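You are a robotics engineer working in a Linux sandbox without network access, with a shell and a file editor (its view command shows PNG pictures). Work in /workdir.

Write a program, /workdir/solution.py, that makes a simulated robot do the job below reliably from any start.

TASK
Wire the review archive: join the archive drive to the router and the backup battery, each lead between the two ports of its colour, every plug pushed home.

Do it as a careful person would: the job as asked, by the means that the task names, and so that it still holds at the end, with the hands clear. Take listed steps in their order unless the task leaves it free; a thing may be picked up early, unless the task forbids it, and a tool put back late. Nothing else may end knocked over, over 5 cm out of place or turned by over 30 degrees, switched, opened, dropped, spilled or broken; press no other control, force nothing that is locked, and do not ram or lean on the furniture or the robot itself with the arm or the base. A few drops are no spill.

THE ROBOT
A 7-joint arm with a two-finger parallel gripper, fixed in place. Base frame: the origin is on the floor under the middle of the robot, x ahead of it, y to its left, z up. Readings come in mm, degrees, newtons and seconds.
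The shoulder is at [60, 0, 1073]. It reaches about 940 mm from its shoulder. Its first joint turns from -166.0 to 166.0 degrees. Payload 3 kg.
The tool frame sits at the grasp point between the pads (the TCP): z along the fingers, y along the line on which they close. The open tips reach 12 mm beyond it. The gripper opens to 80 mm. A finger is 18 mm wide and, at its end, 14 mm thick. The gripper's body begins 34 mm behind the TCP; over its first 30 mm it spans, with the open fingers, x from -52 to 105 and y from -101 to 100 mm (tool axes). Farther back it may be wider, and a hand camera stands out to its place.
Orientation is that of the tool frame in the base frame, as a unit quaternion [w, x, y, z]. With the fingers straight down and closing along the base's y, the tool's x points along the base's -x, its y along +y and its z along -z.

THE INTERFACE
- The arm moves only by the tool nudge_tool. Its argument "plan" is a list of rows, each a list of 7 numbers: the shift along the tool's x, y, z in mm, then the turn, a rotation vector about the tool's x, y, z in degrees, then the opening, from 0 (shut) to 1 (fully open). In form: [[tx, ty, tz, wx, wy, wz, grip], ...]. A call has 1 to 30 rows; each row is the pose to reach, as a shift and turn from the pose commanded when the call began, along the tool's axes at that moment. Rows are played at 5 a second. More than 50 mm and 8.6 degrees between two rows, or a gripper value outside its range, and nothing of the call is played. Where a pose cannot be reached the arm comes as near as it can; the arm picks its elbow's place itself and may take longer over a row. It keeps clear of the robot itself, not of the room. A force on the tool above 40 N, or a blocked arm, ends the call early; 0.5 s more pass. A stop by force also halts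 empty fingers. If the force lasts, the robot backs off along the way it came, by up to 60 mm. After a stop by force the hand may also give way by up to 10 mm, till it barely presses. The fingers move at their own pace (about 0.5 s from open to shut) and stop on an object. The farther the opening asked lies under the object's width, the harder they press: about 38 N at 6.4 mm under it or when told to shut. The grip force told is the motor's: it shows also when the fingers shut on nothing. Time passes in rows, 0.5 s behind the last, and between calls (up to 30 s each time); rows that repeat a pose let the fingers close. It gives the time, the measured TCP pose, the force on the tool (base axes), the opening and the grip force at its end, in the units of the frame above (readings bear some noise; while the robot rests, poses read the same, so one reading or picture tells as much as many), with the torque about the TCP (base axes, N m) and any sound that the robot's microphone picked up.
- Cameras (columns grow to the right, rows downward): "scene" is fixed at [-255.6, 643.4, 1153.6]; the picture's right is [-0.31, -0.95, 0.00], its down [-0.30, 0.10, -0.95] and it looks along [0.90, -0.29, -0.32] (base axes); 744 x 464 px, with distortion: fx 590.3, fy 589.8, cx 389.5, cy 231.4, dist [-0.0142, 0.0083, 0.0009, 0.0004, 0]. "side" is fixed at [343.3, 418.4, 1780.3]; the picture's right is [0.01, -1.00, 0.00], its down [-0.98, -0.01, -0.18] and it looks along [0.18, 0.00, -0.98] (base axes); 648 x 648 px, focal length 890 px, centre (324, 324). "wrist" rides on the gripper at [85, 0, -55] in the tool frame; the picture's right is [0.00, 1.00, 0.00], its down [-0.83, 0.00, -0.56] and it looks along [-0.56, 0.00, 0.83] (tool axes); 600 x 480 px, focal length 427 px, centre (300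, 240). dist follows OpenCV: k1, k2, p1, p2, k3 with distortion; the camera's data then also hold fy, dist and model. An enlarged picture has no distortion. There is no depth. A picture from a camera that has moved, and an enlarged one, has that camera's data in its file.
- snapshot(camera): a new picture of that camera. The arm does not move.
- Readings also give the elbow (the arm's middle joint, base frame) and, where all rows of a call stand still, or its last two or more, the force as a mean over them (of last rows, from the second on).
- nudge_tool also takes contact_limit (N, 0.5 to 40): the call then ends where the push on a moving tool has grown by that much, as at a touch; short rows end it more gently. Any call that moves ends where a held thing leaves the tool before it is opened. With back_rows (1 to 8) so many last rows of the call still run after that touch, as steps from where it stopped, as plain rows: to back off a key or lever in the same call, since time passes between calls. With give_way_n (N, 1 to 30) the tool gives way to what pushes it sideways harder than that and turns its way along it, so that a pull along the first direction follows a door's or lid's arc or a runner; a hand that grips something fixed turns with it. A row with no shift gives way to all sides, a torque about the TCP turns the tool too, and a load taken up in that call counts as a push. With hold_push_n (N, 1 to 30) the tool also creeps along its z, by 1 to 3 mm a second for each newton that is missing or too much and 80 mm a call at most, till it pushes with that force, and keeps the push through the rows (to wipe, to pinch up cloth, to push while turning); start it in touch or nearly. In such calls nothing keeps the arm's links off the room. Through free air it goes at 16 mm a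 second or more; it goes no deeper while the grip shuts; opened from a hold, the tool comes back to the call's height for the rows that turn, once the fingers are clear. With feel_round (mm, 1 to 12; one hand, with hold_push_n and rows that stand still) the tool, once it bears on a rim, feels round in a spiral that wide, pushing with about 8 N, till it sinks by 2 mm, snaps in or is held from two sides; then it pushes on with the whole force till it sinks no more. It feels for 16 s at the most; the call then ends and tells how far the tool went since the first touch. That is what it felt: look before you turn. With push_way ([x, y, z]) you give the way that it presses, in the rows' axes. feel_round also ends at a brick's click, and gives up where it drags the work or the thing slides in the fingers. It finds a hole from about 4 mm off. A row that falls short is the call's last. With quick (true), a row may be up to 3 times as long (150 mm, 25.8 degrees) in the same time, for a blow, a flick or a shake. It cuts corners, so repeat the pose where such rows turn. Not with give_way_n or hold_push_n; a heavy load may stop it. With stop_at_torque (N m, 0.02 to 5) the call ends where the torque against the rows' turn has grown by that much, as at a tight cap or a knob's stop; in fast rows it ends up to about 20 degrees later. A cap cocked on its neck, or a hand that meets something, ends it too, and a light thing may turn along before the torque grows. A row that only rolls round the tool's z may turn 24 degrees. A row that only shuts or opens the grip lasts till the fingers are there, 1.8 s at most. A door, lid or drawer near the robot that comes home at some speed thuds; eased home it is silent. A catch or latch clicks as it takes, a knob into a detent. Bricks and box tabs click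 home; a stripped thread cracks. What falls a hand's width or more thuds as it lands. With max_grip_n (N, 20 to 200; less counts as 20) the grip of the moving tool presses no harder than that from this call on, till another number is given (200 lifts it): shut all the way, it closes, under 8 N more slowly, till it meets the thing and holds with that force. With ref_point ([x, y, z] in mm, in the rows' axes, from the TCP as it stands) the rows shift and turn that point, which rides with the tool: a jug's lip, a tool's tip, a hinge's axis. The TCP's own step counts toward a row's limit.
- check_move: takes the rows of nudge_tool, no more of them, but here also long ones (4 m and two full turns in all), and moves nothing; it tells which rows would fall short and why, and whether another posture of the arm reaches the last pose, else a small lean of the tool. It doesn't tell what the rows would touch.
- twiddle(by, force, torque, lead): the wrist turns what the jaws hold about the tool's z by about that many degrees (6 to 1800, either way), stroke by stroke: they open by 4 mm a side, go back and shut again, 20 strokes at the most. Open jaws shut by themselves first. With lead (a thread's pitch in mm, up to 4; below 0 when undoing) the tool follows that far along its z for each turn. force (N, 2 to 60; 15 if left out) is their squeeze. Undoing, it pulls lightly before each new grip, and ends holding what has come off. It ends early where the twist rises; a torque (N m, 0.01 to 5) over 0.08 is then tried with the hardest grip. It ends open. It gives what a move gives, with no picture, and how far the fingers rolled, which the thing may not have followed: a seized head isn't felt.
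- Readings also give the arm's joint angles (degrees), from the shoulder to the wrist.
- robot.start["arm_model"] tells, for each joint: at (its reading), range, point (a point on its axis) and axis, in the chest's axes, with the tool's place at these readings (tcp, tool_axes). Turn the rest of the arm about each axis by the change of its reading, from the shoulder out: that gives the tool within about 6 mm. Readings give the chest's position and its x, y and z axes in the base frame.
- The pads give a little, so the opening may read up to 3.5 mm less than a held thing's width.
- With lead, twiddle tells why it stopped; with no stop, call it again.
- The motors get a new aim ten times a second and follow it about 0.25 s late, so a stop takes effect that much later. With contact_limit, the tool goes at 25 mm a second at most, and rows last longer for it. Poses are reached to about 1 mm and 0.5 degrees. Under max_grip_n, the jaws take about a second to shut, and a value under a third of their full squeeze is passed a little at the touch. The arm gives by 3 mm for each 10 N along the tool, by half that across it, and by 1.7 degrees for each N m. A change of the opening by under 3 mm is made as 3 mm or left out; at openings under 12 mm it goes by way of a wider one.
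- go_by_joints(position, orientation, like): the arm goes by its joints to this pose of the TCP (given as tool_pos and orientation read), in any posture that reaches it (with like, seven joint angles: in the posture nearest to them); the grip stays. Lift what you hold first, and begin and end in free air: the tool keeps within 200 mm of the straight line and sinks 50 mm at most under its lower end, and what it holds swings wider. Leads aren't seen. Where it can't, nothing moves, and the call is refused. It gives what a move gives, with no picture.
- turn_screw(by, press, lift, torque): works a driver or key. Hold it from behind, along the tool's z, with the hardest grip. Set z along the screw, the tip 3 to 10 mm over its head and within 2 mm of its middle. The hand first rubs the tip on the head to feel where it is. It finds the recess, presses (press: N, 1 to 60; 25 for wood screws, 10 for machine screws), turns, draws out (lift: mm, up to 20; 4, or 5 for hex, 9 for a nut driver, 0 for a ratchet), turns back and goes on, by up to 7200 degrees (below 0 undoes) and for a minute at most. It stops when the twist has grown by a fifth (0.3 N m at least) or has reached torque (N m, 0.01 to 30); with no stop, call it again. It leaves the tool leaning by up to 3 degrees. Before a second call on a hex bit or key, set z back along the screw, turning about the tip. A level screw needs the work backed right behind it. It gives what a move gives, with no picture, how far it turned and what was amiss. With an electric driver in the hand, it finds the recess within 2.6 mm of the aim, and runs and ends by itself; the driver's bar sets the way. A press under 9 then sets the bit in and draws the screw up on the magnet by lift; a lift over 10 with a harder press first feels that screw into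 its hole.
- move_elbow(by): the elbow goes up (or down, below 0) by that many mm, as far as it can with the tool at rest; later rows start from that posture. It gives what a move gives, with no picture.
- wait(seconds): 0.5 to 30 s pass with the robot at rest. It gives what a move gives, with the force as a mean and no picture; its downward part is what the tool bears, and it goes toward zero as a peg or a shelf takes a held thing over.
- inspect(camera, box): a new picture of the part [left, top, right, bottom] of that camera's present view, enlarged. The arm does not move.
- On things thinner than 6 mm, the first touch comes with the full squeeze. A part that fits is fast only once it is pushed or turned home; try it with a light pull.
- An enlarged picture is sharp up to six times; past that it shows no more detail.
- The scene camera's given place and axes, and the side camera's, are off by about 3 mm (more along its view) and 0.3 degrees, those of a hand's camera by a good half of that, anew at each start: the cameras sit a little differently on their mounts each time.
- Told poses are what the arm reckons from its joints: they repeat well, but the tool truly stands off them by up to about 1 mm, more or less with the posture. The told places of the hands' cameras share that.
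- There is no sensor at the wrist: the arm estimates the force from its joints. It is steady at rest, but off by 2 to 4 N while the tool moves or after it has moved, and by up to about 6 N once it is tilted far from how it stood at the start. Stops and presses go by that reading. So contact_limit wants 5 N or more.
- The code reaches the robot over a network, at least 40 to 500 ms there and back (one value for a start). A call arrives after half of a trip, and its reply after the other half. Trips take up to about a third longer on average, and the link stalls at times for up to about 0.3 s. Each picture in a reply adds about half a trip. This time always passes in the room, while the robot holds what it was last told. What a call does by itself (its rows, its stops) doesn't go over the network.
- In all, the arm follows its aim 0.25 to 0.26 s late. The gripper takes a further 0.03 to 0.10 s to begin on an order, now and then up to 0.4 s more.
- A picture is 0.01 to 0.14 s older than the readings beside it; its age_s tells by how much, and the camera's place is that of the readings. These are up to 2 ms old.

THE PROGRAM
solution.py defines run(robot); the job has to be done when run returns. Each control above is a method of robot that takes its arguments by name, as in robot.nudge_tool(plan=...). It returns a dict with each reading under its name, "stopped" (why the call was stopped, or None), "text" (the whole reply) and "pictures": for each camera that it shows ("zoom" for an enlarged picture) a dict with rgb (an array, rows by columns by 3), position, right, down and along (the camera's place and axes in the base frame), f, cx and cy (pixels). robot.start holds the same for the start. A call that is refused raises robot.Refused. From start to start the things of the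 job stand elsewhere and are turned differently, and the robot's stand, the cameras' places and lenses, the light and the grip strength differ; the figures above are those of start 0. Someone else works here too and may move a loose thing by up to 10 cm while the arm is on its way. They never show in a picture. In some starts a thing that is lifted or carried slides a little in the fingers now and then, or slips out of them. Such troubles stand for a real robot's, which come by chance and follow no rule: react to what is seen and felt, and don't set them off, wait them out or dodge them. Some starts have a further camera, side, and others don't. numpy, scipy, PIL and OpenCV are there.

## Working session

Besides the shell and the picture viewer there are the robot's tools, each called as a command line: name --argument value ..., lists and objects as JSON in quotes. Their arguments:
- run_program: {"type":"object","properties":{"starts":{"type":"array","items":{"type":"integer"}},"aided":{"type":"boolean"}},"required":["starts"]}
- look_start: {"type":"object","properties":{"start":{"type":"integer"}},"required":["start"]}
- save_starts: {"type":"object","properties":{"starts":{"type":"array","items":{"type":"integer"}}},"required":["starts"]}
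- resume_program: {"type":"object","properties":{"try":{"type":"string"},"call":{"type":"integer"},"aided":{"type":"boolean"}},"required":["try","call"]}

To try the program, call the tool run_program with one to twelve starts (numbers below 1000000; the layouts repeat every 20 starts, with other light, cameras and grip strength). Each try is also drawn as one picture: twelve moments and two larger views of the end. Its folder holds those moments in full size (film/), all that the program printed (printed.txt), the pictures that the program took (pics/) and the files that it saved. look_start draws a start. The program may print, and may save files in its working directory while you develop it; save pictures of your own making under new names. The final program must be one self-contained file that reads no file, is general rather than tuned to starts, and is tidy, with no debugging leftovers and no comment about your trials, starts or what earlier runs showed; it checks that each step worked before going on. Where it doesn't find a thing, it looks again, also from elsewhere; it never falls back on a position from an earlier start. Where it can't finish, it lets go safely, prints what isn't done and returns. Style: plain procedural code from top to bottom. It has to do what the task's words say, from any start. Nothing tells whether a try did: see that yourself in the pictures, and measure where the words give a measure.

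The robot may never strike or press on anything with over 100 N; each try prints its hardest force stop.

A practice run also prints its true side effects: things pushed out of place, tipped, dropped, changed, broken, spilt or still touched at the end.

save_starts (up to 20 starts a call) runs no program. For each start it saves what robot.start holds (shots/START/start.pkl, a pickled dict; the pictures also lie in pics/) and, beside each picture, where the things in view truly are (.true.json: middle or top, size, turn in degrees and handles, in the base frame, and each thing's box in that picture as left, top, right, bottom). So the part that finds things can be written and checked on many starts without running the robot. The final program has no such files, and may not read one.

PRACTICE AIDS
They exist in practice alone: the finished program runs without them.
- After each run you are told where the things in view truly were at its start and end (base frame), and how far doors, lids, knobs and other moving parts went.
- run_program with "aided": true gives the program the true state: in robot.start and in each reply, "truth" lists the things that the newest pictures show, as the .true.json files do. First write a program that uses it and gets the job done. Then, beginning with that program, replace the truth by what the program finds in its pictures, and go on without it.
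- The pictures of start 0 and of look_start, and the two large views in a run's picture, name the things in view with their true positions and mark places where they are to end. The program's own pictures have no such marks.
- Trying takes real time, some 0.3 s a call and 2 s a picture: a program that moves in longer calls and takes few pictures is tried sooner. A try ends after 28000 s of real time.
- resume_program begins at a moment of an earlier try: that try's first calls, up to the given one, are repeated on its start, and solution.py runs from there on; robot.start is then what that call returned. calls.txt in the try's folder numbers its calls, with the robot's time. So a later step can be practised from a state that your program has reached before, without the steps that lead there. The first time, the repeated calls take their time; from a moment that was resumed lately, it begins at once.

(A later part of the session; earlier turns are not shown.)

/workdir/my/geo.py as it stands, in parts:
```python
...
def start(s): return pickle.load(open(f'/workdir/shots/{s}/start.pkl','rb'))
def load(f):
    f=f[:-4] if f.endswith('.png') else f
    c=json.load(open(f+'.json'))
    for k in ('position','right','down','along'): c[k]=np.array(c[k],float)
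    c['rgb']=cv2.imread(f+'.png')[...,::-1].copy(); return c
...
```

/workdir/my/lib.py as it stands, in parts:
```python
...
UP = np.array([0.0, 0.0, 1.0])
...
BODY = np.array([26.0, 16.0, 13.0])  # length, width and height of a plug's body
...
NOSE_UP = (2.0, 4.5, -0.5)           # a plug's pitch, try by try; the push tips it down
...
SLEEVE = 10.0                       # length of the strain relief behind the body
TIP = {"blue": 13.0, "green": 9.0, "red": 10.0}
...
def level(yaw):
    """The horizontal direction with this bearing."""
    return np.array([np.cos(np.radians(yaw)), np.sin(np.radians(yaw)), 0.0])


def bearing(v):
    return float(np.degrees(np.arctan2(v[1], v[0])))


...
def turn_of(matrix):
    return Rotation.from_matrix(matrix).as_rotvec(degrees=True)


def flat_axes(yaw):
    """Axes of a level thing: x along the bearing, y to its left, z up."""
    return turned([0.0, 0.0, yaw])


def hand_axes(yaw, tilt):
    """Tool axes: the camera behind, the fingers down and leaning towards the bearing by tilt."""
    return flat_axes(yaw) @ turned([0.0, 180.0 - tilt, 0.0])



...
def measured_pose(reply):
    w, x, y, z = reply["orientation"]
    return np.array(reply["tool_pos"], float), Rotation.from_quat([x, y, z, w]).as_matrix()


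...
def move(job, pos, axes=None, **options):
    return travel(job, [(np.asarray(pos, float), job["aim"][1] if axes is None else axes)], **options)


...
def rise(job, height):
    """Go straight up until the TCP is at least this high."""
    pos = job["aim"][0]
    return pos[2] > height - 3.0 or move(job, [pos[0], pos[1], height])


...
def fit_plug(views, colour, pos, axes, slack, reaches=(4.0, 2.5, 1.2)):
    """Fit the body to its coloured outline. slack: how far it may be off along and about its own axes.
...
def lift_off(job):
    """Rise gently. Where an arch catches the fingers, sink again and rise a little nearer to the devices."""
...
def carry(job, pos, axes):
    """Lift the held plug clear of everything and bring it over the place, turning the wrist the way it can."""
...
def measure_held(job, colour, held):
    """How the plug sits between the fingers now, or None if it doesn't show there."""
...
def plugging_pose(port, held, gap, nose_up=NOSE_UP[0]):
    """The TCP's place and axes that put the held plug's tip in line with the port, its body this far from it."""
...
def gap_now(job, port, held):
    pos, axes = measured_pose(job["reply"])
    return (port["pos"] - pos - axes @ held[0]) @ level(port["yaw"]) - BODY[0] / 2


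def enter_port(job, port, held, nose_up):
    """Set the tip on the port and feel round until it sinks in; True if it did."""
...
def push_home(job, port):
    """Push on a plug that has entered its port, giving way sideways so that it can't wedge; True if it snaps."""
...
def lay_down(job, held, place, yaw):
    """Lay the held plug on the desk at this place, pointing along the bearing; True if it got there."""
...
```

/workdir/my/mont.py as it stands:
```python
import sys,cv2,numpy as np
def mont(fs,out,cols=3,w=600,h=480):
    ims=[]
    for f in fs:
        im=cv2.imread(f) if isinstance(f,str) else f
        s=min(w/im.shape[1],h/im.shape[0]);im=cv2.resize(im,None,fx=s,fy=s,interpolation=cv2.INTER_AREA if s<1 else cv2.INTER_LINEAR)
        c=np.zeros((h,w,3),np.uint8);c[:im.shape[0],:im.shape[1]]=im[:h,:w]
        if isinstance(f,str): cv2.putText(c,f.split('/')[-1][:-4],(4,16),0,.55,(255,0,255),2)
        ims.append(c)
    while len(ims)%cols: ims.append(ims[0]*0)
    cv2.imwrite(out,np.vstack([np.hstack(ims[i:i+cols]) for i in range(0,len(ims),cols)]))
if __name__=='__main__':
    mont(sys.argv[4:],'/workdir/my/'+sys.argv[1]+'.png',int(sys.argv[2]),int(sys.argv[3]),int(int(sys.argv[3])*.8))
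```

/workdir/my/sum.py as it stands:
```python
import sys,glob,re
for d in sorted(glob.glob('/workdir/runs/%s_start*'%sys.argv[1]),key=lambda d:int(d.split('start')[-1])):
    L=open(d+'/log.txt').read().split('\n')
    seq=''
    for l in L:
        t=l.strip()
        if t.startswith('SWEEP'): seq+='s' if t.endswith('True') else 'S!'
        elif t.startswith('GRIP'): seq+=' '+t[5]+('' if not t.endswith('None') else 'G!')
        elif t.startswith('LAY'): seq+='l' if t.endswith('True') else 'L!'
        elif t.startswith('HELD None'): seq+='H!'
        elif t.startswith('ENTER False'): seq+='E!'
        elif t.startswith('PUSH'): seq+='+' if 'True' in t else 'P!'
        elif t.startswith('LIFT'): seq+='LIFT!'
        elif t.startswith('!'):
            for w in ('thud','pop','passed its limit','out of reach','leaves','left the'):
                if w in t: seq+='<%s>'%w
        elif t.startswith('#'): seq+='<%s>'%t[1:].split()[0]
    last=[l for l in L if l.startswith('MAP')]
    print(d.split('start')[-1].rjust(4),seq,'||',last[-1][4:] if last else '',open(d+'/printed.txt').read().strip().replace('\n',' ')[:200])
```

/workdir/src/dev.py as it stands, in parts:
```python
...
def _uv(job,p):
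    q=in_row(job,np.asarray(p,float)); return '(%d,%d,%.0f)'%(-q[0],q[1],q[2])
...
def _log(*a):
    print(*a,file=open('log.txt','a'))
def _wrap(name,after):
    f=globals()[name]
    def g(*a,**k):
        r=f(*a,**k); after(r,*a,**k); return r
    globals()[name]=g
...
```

```bash
cd /workdir && python3 my/sum.py 024; grep -H "ODD" runs/024*/log.txt | cut -c1-120 | head -20; grep -v "fit" runs/024_start28/log.txt | cut -c1-190 | tail -32
```

```text
  14  rls gl bl b+ b+ g+<ODD> g+ r+ r+ || 12 t=615  | in: b-1.5 b0.7 g0.2 r0.1 g-3.6 r-3.8 
  16  rl rls blss b+ b+ g+<ODD>s g+ r+ r+ || 15 t=855  | in: b0.2 b0.8 g0.1 r-0.1 g0.3 r0.2 
  20  rls bls b+ b+ g+<ODD> g+ r+ r+ || 12 t=610  | in: b0.9 b0.6 g1.2 r1.7 g2.7 r1.7 
  21 s gls bl b+ b+ g+ g+ r+ r+<ODD> || 12 t=688  | in: b-0.4 b-0.4 g0.2 r0.4 g1.0 r1.9 
  22  gl<ODD>s<ODD> bl gl b+ b+ g+<ODD> g+ r+ r+ || 12 t=711  | in: b2.6 b1.1 g1.3 r0.8 g1.5 r0.6 
  24  rl gl<ODD>s<ODD> bl<ODD> gl<ODD> bl<ODD> gl bl b+ b+ g+ g+ r+ r+ || 16 t=846  | in: b2.0 b1.8 g2.2 r2.4 g1.6 r0.9 
  25  rl gl bl b+ b+ g+ g+<ODD> r+<ODD> r+ || 11 t=742  | in: b0.9 b0.8 g0.7 r1.8 g0.9 r0.9 
  26  rls gls blss b+ g+ g+ r+ b+ r+ || 15 t=822  | in: b-1.3 b1.6 g0.9 r1.2 g-2.1 r0.7 
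  27  rl gls bl b+ b+ g+ g+ r+ r+ || 12 t=704  | in: b-1.9 b2.0 g2.1 r1.0 g-1.9 r1.1 
  28  rl gls bl b+ b+ g+ gP!P!P!lLIFT! || 9 t=490 g(287,164,6)-80 r(312,218,6)-92 r(-67,211,6)87 | in: b2.5 b1.4 g0.8 Not done: 1 of the green ports have no plug. Not done: 2 of the red ports have no plug.
  29 s rl rl bl b+ b+ g+ g+ r+ r+ || 12 t=656  | in: b0.9 b2.4 g1.2 r1.8 g0.8 r1.4 
  33 s rl rls bls b+ b+ g+ g+ r+ r+ || 14 t=785  | in: b-1.2 b2.5 g0.4 r1.6 g0.1 r-0.0 
runs/024_start14/log.txt:  #ODD green (0,14,49) d=1 87 [781.0, 797.0]
runs/024_start16/log.txt:  #ODD green (-39,12,49) d=1 87 [781.0, 797.0]
runs/024_start20/log.txt:  #ODD green (0,12,49) d=2 87 [781.0, 797.0]
runs/024_start21/log.txt:  #ODD red (60,13,48) d=1 87 [781.0, 797.0]
runs/024_start22/log.txt:  #ODD blue (96,82,8) d=4 84 [739.0, 757.0]
runs/024_start22/log.txt:  #ODD blue (96,82,8) d=4 84 [739.0, 757.0]
runs/024_start22/log.txt:  #ODD green (0,13,49) d=1 87 [781.0, 797.0]
runs/024_start24/log.txt:  #ODD green (51,76,8) d=3 83 [739.0, 757.0]
runs/024_start24/log.txt:  #ODD green (51,76,8) d=3 83 [739.0, 757.0]
runs/024_start24/log.txt:  #ODD green (-134,113,8) d=3 84 [739.0, 757.0]
runs/024_start24/log.txt:  #ODD green (42,121,9) d=3 76 [738.0, 761.0]
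runs/024_start24/log.txt:  #ODD green (-124,140,10) d=4 80 [738.0, 763.0]
runs/024_start25/log.txt:  #ODD green (170,14,49) d=3 87 [781.0, 797.0]
runs/024_start25/log.txt:  #ODD green (170,14,49) d=1 87 [781.0, 797.0]
     ! (-59,19,58) t=335 F [-13.1, -13.9, -0.5] op 15.1 None ['heard: snap']
  PUSH True (-59,19,58) F 4 t=337
MAP 7 t=356 b(-305,159,6)83 g(32,138,6)83 g(410,155,6)-92 r(-67,211,6)87 r(312,218,6)-88 | in: b1.0
  GRIP b(-305,159,6)83 [15.0, 2.2, 6.0, 34.0] op 15.1 [-3.3 -0.  10.8] pitch 15.0
  HELD [-3.2  0.1 11.2] pitch 13.7 op 15.1
     truth [-2.9 -0.  11.1] tilt 92 [837.0, 851.0] hand tilt 17.0
     ! (-169,20,58) t=403 F [-1.5, -0.4, -2.3] op 15.1 stopped in row 3: it sank and bears again, or is held from t ['heard: snap']
  ENTER True gap 1.0 off [-0.3  0.4]
  PUSH True (-169,20,58) F 3 t=403
MAP 8 t=422 g(411,155,6)-88 g(31,138,6)83 r(312,218,6)-88 r(-67,211,6)87 | in: b2.9 b1.5
  GRIP g(31,138,6)83 [15.0, 2.2, 6.0, 34.0] op 15.1 [-3.3  0.  10.8] pitch 15.0
  HELD [-3.3  0.3 10.9] pitch 13.4 op 15.1
     truth [-2.6 -0.3 11.1] tilt 92 [837.0, 851.0] hand tilt 17.2
  ENTER True gap 4.5 off [ 0.6 -0.1]
     ! (0,19,58) t=470 F [-8.5, -9.0, -1.9] op 15.1 None ['heard: snap']
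  PUSH True (0,18,58) F 6 t=471
MAP 9 t=490 g(287,164,6)-80 r(312,218,6)-92 r(-67,211,6)87 | in: b2.5 b1.4 g0.8
  GRIP g(287,164,6)-80 [15.0, 2.2, 6.0, 34.0] op 15.1 [-3.3 -0.  10.8] pitch 15.0
  HELD [-6.8 -0.1 13.4] pitch 5.0 op 14.8
     truth [-4.6  0.1 12.6] tilt 99 [833.0, 853.0] hand tilt 17.0
  ENTER True gap 2.4 off [0.6 1.3]
  PUSH False (169,12,61) F 3 t=557
  HELD [-2.2  0.1 14.7] pitch 7.2 op 14.8
     truth [ 1.9  0.2 11.9] tilt 85 [834.0, 851.0] hand tilt 4.0
  ENTER True gap 0.1 off [ 0.4 -0.4]
  PUSH False (169,12,61) F 6 t=597
  HELD [-2.1  0.5 15.2] pitch 8.3 op 14.8
     truth [-0.4  0.3 13.6] tilt 82 [834.0, 853.0] hand tilt 3.0
  ENTER True gap 4.3 off [0.5 2.7]
  PUSH False (169,10,70) F 4 t=628
  LAY (287,164,0) -80 True
  LIFT FAILED
```

```bash
cd /workdir && tail -22 runs/024_start28/log.txt | cut -c1-150 | grep -v truth; tail -32 runs/024_start28/calls.txt | cut -c1-60 | tr '\n' ';'; ls runs/024_start28/pics/*.png | tail -14 | xargs -n1 basename | tr '\n' ' '; ls runs/024_start28/film; python3 my/mont.py a 3 600 $(ls runs/024_start28/pics/*zoom.png | tail -4) $(ls runs/024_start28/film/*.png | tail -2)
```

```text
     ! (0,19,58) t=470 F [-8.5, -9.0, -1.9] op 15.1 None ['heard: snap']
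  PUSH True (0,18,58) F 6 t=471
MAP 9 t=490 g(287,164,6)-80 r(312,218,6)-92 r(-67,211,6)87 | in: b2.5 b1.4 g0.8
     fit 2 [-0.1  0.5  0.4] [-1.  -0.9 -2.2] 0.88
  GRIP g(287,164,6)-80 [15.0, 2.2, 6.0, 34.0] op 15.1 [-3.3 -0.  10.8] pitch 15.0
     fit 1 [ 4.  -0.1 -1.5] [ -0.4 -10.   -0.3] 0.88
  HELD [-6.8 -0.1 13.4] pitch 5.0 op 14.8
  ENTER True gap 2.4 off [0.6 1.3]
  PUSH False (169,12,61) F 3 t=557
     fit 1 [-0.1  0.1 -4. ] [-0.4 -7.8  1.5] 0.79
  HELD [-2.2  0.1 14.7] pitch 7.2 op 14.8
  ENTER True gap 0.1 off [ 0.4 -0.4]
  PUSH False (169,12,61) F 6 t=597
     fit 1 [-0.1  0.5 -4.5] [-0.4 -6.7  0.3] 0.81
  HELD [-2.1  0.5 15.2] pitch 8.3 op 14.8
  ENTER True gap 4.3 off [0.5 2.7]
  PUSH False (169,10,70) F 4 t=628
  LAY (287,164,0) -80 True
  LIFT FAILED
288 592.4 s nudge_tool;289 593.5 s nudge_tool;290 594.5 s nudge_tool;291 595.6 s nudge_tool;292 596.6 s nudge_tool;293 599.3 s nudge_tool;294 602.5 s nudge_tool;295 602.9 s snapshot;296 603.4 s inspect;297 603.9 s snapshot;298 607.5 s nudge_tool;299 615.7 s nudge_tool;300 616.7 s nudge_tool;301 617.8 s nudge_tool;302 618.8 s nudge_tool;303 619.8 s nudge_tool;304 620.8 s nudge_tool;305 621.9 s nudge_tool;306 623.0 s nudge_tool;307 624.0 s nudge_tool;308 625.0 s nudge_tool;309 626.1 s nudge_tool;310 627.2 s nudge_tool;311 628.2 s nudge_tool;312 630.9 s nudge_tool;313 640.0 s nudge_tool;314 644.8 s nudge_tool;315 646.1 s nudge_tool;316 647.1 s nudge_tool;317 648.9 s nudge_tool;318 655.2 s nudge_tool;319 656.4 s nudge_tool;270_wrist.png 272_wrist.png 273_scene.png 276_wrist.png 278_wrist.png 285_wrist.png 286_zoom.png 287_wrist.png 313_wrist.png 314_zoom.png 315_wrist.png 332_wrist.png 333_zoom.png 334_wrist.png 00_0s.png
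01_19s.png
02_55s.png
03_82s.png
04_110s.png
05_164s.png
06_205s.png
07_287s.png
08_358s.png
09_449s.png
10_617s.png
11_657s.png
```

View /workdir/my/a.png

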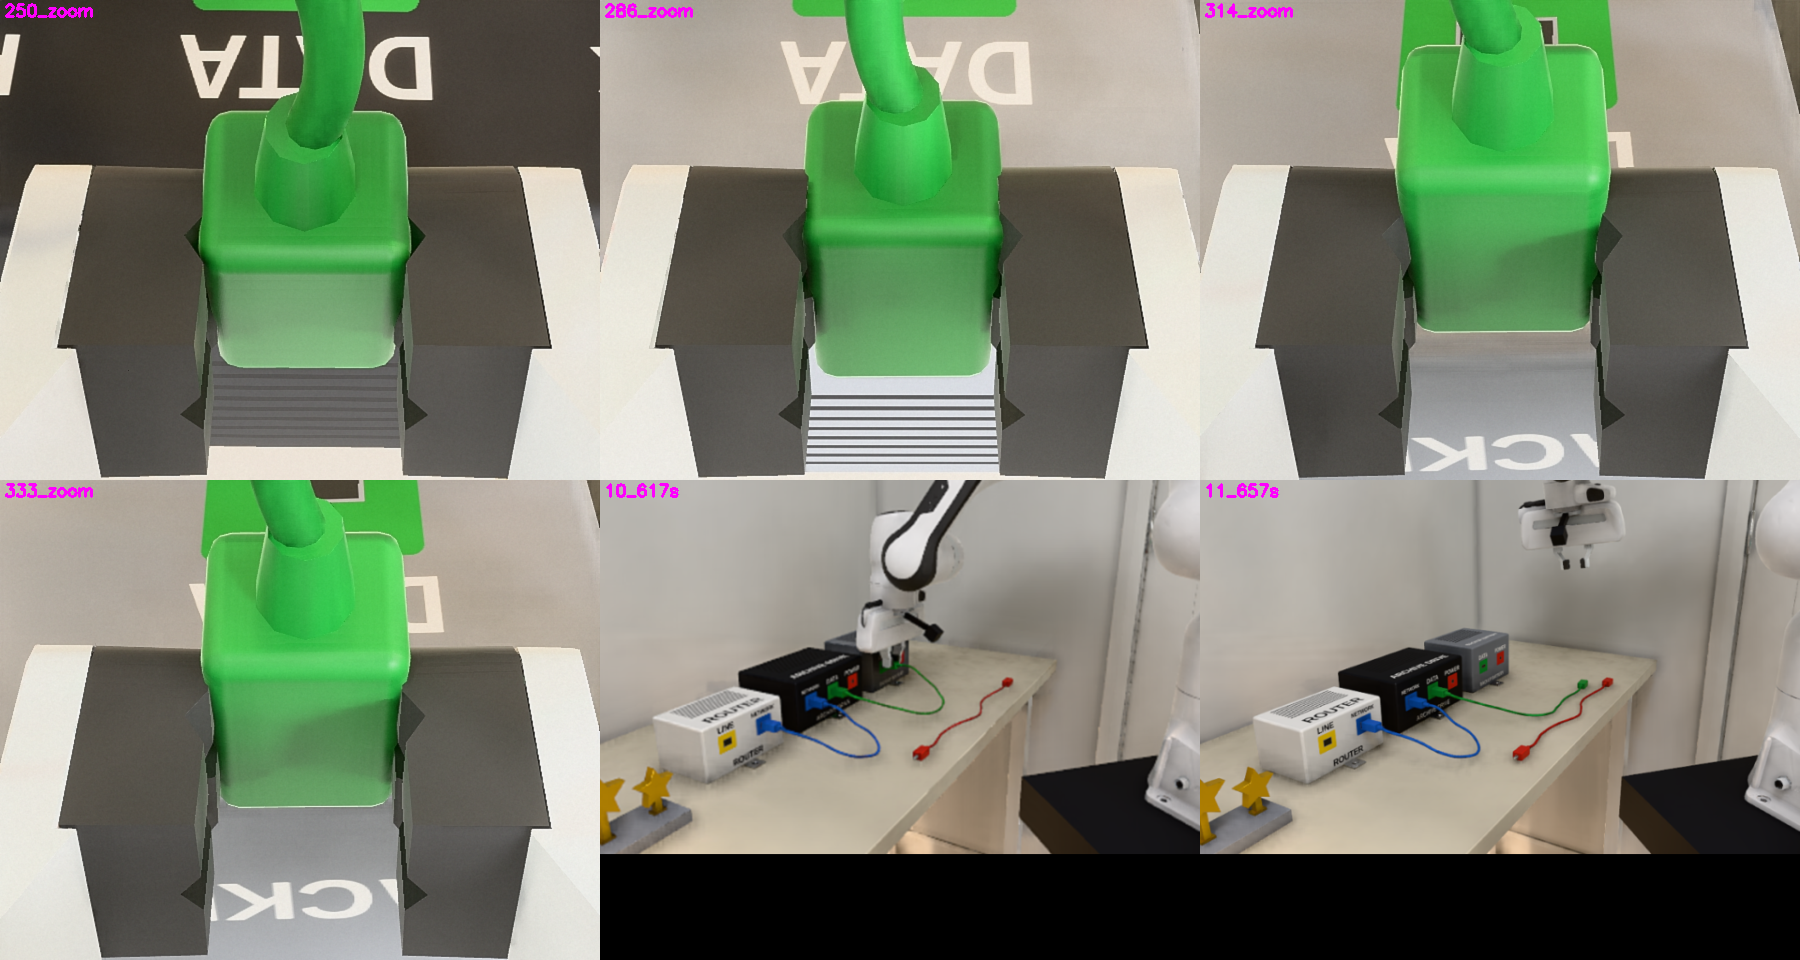

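```bash
cd /workdir && grep -n "inspect" runs/024_start28/calls.txt | tail -4; sed -n 244,260p runs/024_start28/calls.txt | tr '\n' ';'; cat > src/x_probe.py <<'E'
def run(robot):
    job=_pk.load(open('/workdir/runs/024_start28/map09.pkl','rb'));job.update({'robot':robot,'reply':robot.start,'aim':measured_pose(robot.start),'grip':0.3})
    _log(robot.start['text'][:900])
    rise(job,job['desk']+240)
    _log(job['reply']['text'][:1200], job['aim'][0], job['desk'])
E
cat my/lib.py src/dev.py src/x_probe.py > solution.py
```

```text
217:217 450.9 s inspect
251:251 521.3 s inspect
278:278 564.4 s inspect
296:296 603.4 s inspect
244 502.0 s snapshot;245 504.2 s nudge_tool;246 507.1 s nudge_tool;247 508.3 s nudge_tool;248 518.2 s nudge_tool;249 520.5 s nudge_tool;250 520.8 s snapshot;251 521.3 s inspect;252 521.8 s snapshot;253 525.6 s nudge_tool;254 536.7 s nudge_tool;255 537.7 s nudge_tool;256 538.7 s nudge_tool;257 539.7 s nudge_tool;258 540.8 s nudge_tool;259 541.9 s nudge_tool;260 542.9 s nudge_tool;
```

resume_program --try "024_start28" --call 318 --aided true

```text
start 28: the program ran to its end; ended at 656 s after 1 calls; force stops 0; side effects: none; picture: runs/025_start28/film.png
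truly, at the start (base frame, mm): blue lead middle [334.0, 440.0, 743.0]; blue plug middle [221.0, 571.0, 746.0], turned 41.0 degrees; blue plug middle [448.0, 311.0, 746.0], turned -139.0 degrees; green lead middle [461.0, 255.0, 743.0]; green plug middle [312.0, 373.0, 746.0], turned 51.0 degrees; green plug middle [609.0, 136.0, 746.0], turned -129.0 degrees; red lead middle [406.0, 224.0, 743.0]; red plug middle [250.0, 334.0, 746.0], turned 54.0 degrees; red plug middle [560.0, 111.0, 746.0], turned -126.0 degrees; medium star middle [186.0, 677.0, 779.0], turned -45.0 degrees; large star middle [142.0, 721.0, 790.0], turned -45.0 degrees; small star middle [95.0, 767.0, 770.0], turned -45.0 degrees
truly, at the end (base frame, mm): blue lead middle [305.0, 439.0, 770.0]; blue plug middle [330.0, 542.0, 788.0], turned -45.0 degrees; blue plug middle [409.0, 465.0, 788.0], turned -45.0 degrees; green lead middle [430.0, 259.0, 755.0]; green plug middle [450.0, 422.0, 788.0], turned -45.0 degrees; green plug middle [529.0, 111.0, 746.0], turned -130.0 degrees; red lead middle [395.0, 194.0, 743.0]; red plug middle [262.0, 330.0, 746.0], turned 44.0 degrees; red plug middle [526.0, 56.0, 746.0], turned -136.0 degrees
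```

```bash
cd /workdir && cat runs/025_start28/log.txt
```

```text
time: 655.2
tool_pos: [548.0, 124.9, 940.7]
orientation: [0.033, 0.314, 0.946, -0.073]
ft_force: [-0.7, -1.8, -1.1]
ft_torque: [0.14, -0.19, -0.09]
opening: 25.5
grip_force: 0.1
joint angles: [9.9, 4.3, 6.5, 134.0, -13.7, 44.2, 63.2]
elbow: [161.9, 26.9, 1382.1]
joints allow a turn about the tool's z of: [50.0, -270.0]
chest position: [0.1, 0.0, 1072.9]
chest axes: [[1.0, 0.0, 0.0], [0.0, 1.0, 0.0], [0.0, 0.0, 1.0]]
time: 656.2
tool_pos: [547.7, 125.0, 980.9]
orientation: [0.033, 0.314, 0.946, -0.073]
ft_force: [-0.2, -1.1, -1.4]
ft_torque: [0.21, -0.13, -0.18]
opening: 25.5
grip_force: 0.1
joint angles: [10.0, 0.2, 6.8, 132.4, -11.9, 49.7, 61.3]
elbow: [140.0, 24.0, 1388.9]
joints allow a turn about the tool's z of: [50.0, -270.0]
chest position: [0.1, 0.0, 1072.9]
chest axes: [[1.0, 0.0, 0.0], [0.0, 1.0, 0.0], [0.0, 0.0, 1.0]] [548.   124.9  980.28] 740.2795186786085
```

```bash
cd /workdir && cat > src/x_probe.py <<'E'
def run(robot):
    job=_pk.load(open('/workdir/runs/024_start28/map09.pkl','rb'));job.update({'robot':robot,'reply':robot.start,'aim':measured_pose(robot.start),'grip':0.0})
    port=[p for p in job['ports'] if p['colour']=='green' and not p['plug']][0];F=flat_axes(port['yaw'])
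    plug=[p for p in job['plugs'] if p['colour']=='green'][0]
    def st(r,job,reply):
        pos,axes=measured_pose(reply)
        extra=[l[:200] for l in reply['text'].split('\n') if not l.startswith(('time','tool_pos','orient','ft_','opening','grip_force','joint','elbow','chest'))]
        _log('       ',_uv(job,pos),'off',((pos-job['aim'][0])@F).round(1),turn_of(axes@job['aim'][1].T).round(1),'F',(np.array(reply['ft_force'])@F).round(),reply['opening'],reply['grip_force'],extra)
    _wrap('take_reading',st)
    held=gripped=np.array([-3.3,0,10.8]),hand_axes(0,15).T
    for nose_up in NOSE_UP:
        seen = measure_held(job, plug["colour"], gripped) if carry(job, *plugging_pose(port, held, 22.0)) else None
        held = seen
        if enter_port(job, port, held, nose_up) and push_home(job, port):
            return
        move(job, job["aim"][0] - level(port["yaw"]) * (30.0 - gap_now(job, port, held)), step=4.0)
    lay_down(job, held, plug["pos"] - UP * BODY[2] / 2, bearing(plug["axes"][:, 0]))
    lift_off(job)
E
cat my/lib.py src/dev.py src/x_probe.py > solution.py
```

```text
(no output)
```

resume_program --try "024_start28" --call 249 --aided true

```text
start 28: the program ran to its end; ended at 545 s after 15 calls; force stops 0; side effects: ar green lead b is still touched; picture: runs/026_start28/film.png
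truly, at the start (base frame, mm): blue lead middle [334.0, 440.0, 743.0]; blue plug middle [221.0, 571.0, 746.0], turned 41.0 degrees; blue plug middle [448.0, 311.0, 746.0], turned -139.0 degrees; green lead middle [461.0, 255.0, 743.0]; green plug middle [312.0, 373.0, 746.0], turned 51.0 degrees; green plug middle [609.0, 136.0, 746.0], turned -129.0 degrees; red lead middle [406.0, 224.0, 743.0]; red plug middle [250.0, 334.0, 746.0], turned 54.0 degrees; red plug middle [560.0, 111.0, 746.0], turned -126.0 degrees; medium star middle [186.0, 677.0, 779.0], turned -45.0 degrees; large star middle [142.0, 721.0, 790.0], turned -45.0 degrees; small star middle [95.0, 767.0, 770.0], turned -45.0 degrees
truly, at the end (base frame, mm): blue lead middle [305.0, 439.0, 770.0]; blue plug middle [330.0, 542.0, 788.0], turned -45.0 degrees; blue plug middle [409.0, 465.0, 788.0], turned -45.0 degrees; green lead middle [444.0, 295.0, 767.0]; green plug middle [450.0, 422.0, 788.0], turned -44.0 degrees; green plug middle [570.0, 301.0, 789.0], turned -46.0 degrees; red lead middle [395.0, 194.0, 743.0]; red plug middle [262.0, 330.0, 746.0], turned 44.0 degrees; red plug middle [526.0, 56.0, 746.0], turned -136.0 degrees
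```

```bash
cd /workdir && cat runs/026_start28/log.txt | tr -s ' ' | cut -c1-220
```

```text
 (170,40,113) off [ 0.4 -0.2 -0.4] [-0. 0.2 0.1] F [-2. -1. -1.] 14.8 46.9 []
 fit 1 [ 3.5 0. -1.7] [-0.4 -9.6 -0.3] 0.90
 HELD [-6.3 0. 13.3] pitch 5.4 op 14.8
 truth [-4.6 -0.1 12.8] tilt 99 [832.0, 852.0] hand tilt 16.8
 (170,32,59) off [ 0.5 -0.8 -1. ] [-0.1 -0.2 -0.2] F [-2. -0. -1.] 14.8 46.8 []
 (169,23,61) off [0. 0. 0.] [0. 0. 0.] F [-1. -0. -2.] 14.8 46.8 ['mean force: [-5.89, -6.42, -0.43]', 'the tool went since the first touch: [0.8, 2.3, 1.1]', 'stopped in row 3: it sank and bears again, or is held from t
 ENTER True gap 3.2 off [0.6 0.2]
 (169,23,61) off [-1.4 -0.1 0.1] [-0.6 2.1 -1.4] F [-5. 1. -0.] 14.8 47.2 []
 (169,23,61) off [-2.9 -0.2 -0.2] [-0.8 2.1 -1.3] F [-12. 2. 1.] 14.8 46.7 []
 (169,23,61) off [-4.4 -0.3 -0.5] [-0.8 2.3 -1.4] F [-14. 1. 2.] 14.8 46.9 []
 (169,22,61) off [-4.9 -0.6 -1. ] [-1. 2.4 -1.4] F [-15. 1. 1.] 14.8 47.1 []
 (169,22,61) off [-6.3 -0.7 -1.3] [-1. 2.5 -1.4] F [-20. 1. 2.] 14.8 47.1 []
 (169,20,61) off [-6.3 -0.8 -1.9] [-1.2 2.6 -1.4] F [-19. 1. -1.] 14.8 46.6 []
 ! (169,18,61) t=543 F [-10.7, -11.2, -1.3] op 14.8 None ['heard: snap']
 (169,18,61) off [-5.3 -1.3 -2.3] [-1.1 2.4 -1.5] F [-15. -0. -1.] 14.8 46.5 ['heard: snap']
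 (169,18,61) off [-1.6 -1.2 -2.1] [-0.8 2.1 -1.5] F [-5. -2. -4.] 14.8 46.6 []
 (169,18,61) off [-0.4 -0.8 -1.2] [-0.7 2. -1.5] F [-4. -1. -3.] 14.8 46.9 []
 PUSH True (169,18,61) F 5 t=545
```

```bash
cd /workdir && cat > my/t3.py <<'E'
import sys,glob,pickle; sys.path.insert(0,'/workdir/my')
from lib import *
import lib
np.set_printoptions(precision=1,suppress=True,linewidth=200,legacy='1.25')
S=[(f,)+pickle.load(open(f,'rb')) for f in sorted(glob.glob('/workdir/runs/0*/held*.pkl'))]
def ev(slack,reaches=(4.0,2.0,1.0,0.6),show=True):
    E=[]
    for f,(view,colour,p0,a0),(pos,axes),t in S:
        m,fr,sh=fit_plug([view],colour,p0,a0,np.array(slack),reaches=reaches)
        up=np.degrees(np.arcsin(fr[2,0])); tu=t['tilt']-90
        tc=np.array(t['centre'])-np.array([np.cos(np.radians(tu))*level(t['yaw']+90)[0],np.cos(np.radians(tu))*level(t['yaw']+90)[1],np.sin(np.radians(tu))])*(TIP[colour]-SLEEVE)/2
        d=(m-tc)@flat_axes(t['yaw']+90); tipz=d[2]+23*np.radians(up-tu)
        E.append([*d,up-tu,tipz,sh,np.degrees(np.arcsin(a0[2,0]))-tu])
    E=np.array(E);print(slack,'mean',E.mean(0),'sd',E.std(0),'min',E.min(0),'max',E.max(0))
    if show:
        for s,e in zip(S,E):
            if abs(e[6])>2.5 or abs(e[3]-E[:,3].mean())>2: print('   ',s[0][-22:],e)
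print(len(S))
ev([0.1,1.5,1.5,.5,2,.5]);ev([2,1.5,1.5,.5,2,.5],show=False);ev([0.03,1.5,1.5,.5,2,.5])
E
python3 my/t3.py
```

```text
73
[0.1, 1.5, 1.5, 0.5, 2, 0.5] mean [ 0.5  0.1 -0.3  1.6  0.3  0.9 -0.9] sd [1.1 0.5 0.6 0.7 0.6 0.  2.1] min [-1.5 -1.1 -2.5  0.1 -1.8  0.8 -9.9] max [4.3 1.3 1.7 3.9 1.7 0.9 0.4]
    024_start14/held02.pkl [ 1.3  0.9 -1.1  2.3 -0.2  0.9 -3.2]
    024_start14/held05.pkl [ 4.2  1.2 -0.9  3.5  0.5  0.9 -4.9]
    024_start16/held05.pkl [ 1.   0.2 -0.4  2.5  0.6  0.9 -4. ]
    024_start21/held03.pkl [ 1.5 -0.  -0.6  2.3  0.3  0.9 -4.9]
    024_start25/held05.pkl [-1.   0.4 -0.2  1.   0.2  0.9 -2.8]
    024_start26/held01.pkl [ 2.6  0.9 -1.6  3.9 -0.   0.9 -9.9]
    024_start26/held06.pkl [ 1.1  0.4  0.1  2.3  1.1  0.9 -2.9]
    024_start28/held04.pkl [ 2.3 -0.2 -0.2  2.9  1.   0.9 -7. ]
    024_start28/held05.pkl [ 4.3 -0.1 -2.5  1.8 -1.8  0.8 -6. ]
    024_start28/held06.pkl [ 1.7  0.2 -1.4  2.6 -0.3  0.8 -4.1]
    024_start29/held05.pkl [ 0.8  0.2  0.   1.   0.4  0.9 -2.9]
    026_start28/held01.pkl [ 1.8  0.1 -0.1  2.5  0.9  0.9 -7.2]
[2, 1.5, 1.5, 0.5, 2, 0.5] mean [ 0.6  0.1 -0.3  1.8  0.4  0.9 -0.9] sd [1.2 0.5 0.6 1.3 0.6 0.  2.1] min [-1.5 -1.  -1.7  0.4 -0.5  0.8 -9.9] max [ 4.   1.3  0.9 10.5  3.4  0.9  0.4]
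[0.03, 1.5, 1.5, 0.5, 2, 0.5] mean [-0.2  0.1 -0.   1.1  0.4  0.9 -0.9] sd [1.1 0.5 0.7 0.8 0.6 0.  2.1] min [-2.1 -1.1 -2.6 -0.7 -1.8  0.8 -9.9] max [4.3 1.4 1.7 2.5 1.7 0.9 0.4]
    024_start14/held02.pkl [-2.1  0.7  0.2 -0.2  0.1  0.9 -3.2]
    024_start14/held05.pkl [-0.4  1.4  0.8 -0.1  0.8  0.9 -4.9]
    024_start16/held05.pkl [ 1.   0.2 -0.5  2.5  0.5  0.9 -4. ]
    024_start21/held03.pkl [-0.6 -0.1  0.2  0.6  0.4  0.9 -4.9]
    024_start25/held05.pkl [-1.3  0.4 -0.1  0.7  0.2  0.9 -2.8]
    024_start26/held01.pkl [-2.1  0.5  0.2 -0.7 -0.1  0.9 -9.9]
    024_start26/held06.pkl [ 1.2  0.4  0.1  2.4  1.   0.9 -2.9]
    024_start28/held04.pkl [-1.7 -0.3  1.3 -0.5  1.1  0.9 -7. ]
    024_start28/held05.pkl [ 4.3 -0.1 -2.6  2.  -1.8  0.8 -6. ]
    024_start28/held06.pkl [ 1.8  0.2 -1.3  2.2 -0.5  0.8 -4.1]
    024_start29/held05.pkl [ 0.8  0.2  0.   1.   0.4  0.9 -2.9]
    026_start28/held01.pkl [-1.8 -0.1  1.2 -0.5  1.   0.9 -7.2]
```

```bash
cd /workdir && ls shots | tr '\n' ' '; cat > my/t4.py <<'E'
import sys,glob,pickle,json,os; sys.path.insert(0,'/workdir/my')
from lib import *
for d in sorted(glob.glob('/workdir/runs/0*_start*')):
    n=int(d.split('start')[-1])
    if not os.path.exists(d+'/map01.pkl') or int(d.split('/')[-1][:3])<12: continue
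    T=[]
    for f in glob.glob('/workdir/shots/%d/pics/*.true.json'%(n%20)):
        t=json.load(open(f)); T+=[x for x in t if x['name'].endswith('plug')]
    if not T: continue
    j=pickle.load(open(d+'/map01.pkl','rb'))
    print(d[-12:],[int(min([np.linalg.norm(p['pos']-t['centre']) for t in T if t['name'].startswith(p['colour'])],default=-1)) for p in j['plugs']],end='; ')
E
python3 my/t4.py
```

```text
0 1 10 11 12 13 14 15 16 17 18 19 2 3 4 5 6 7 8 9 Traceback (most recent call last):
  File "/workdir/my/t4.py", line 8, in <module>
    t=json.load(open(f)); T+=[x for x in t if x['name'].endswith('plug')]
                                              ~^^^^^^^^
TypeError: string indices must be integers, not 'str'
```

```bash
cd /workdir && sed -i "s/T+=\[x for x in t if/T+=[x for x in (t if isinstance(t,list) else t['things']) if/" my/t4.py && python3 my/t4.py | fold -w 220
```

```text
s/015_start0 [3, 3, 2, 1, 2, 0]; s/015_start1 [3, 4, 2, 3, 3, 3]; s/015_start2 [2, 4, 1, 1, 1, 1]; s/015_start5 [2, 3, 0, 0, 1, 1]; /016_start10 [1, 3, 2, 0, 2, 0]; /016_start11 [2, 2, 1, 1, 1, 1]; s/016_start3 [5, 3, 4,
 3, 4, 3]; s/016_start4 [3, 5, 3, 2, 2, 3]; s/016_start6 [2, 2, 0, 1, 0, 1]; s/016_start7 [3, 4, 3, 3, 3, 3]; s/016_start8 [4, 4, 3, 3, 3, 4]; s/016_start9 [2, 2, 1, 1, 1, 1]; /022_start10 [1, 3, 0, 2, 0, 1]; /022_start1
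1 [3, 2, 2, 1, 2, 2]; /022_start12 [2, 2, 1, 0, 1, 1]; /022_start13 [3, 2, 2, 2, 2, 1]; /022_start15 [3, 2, 2, 1, 1, 2]; /022_start16 [2, 3, 1, 2, 1, 1]; /022_start17 [3, 2, 1, 1, 1, 1]; /022_start18 [3, 3, 1, 2, 2, 1]; 
/022_start19 [3, 1, 1, 0, 1, 1]; s/022_start3 [5, 3, 3, 3, 3, 3]; s/022_start4 [1, 4, 2, 1, 0, 2]; /024_start14 [1, 4, 2, 0, 2, 0]; /024_start16 [3, 4, 3, 3, 2, 3]; /024_start20 [4, 4, 3, 3, 3, 2]; /024_start21 [2, 4, 0,
 1, 1, 1]; /024_start22 [3, 4, 1, 2, 2, 1]; /024_start24 [3, 2, 0, 1, 1, 2]; /024_start25 [3, 4, 2, 2, 2, 3]; /024_start26 [2, 4, 2, 1, 2, 2]; /024_start27 [2, 4, 1, 2, 1, 2]; /024_start28 [2, 3, 1, 1, 1, 1]; /024_start2
9 [2, 3, 1, 2, 2, 1]; /024_start33 [5, 5, 4, 5, 5, 4]; 
```

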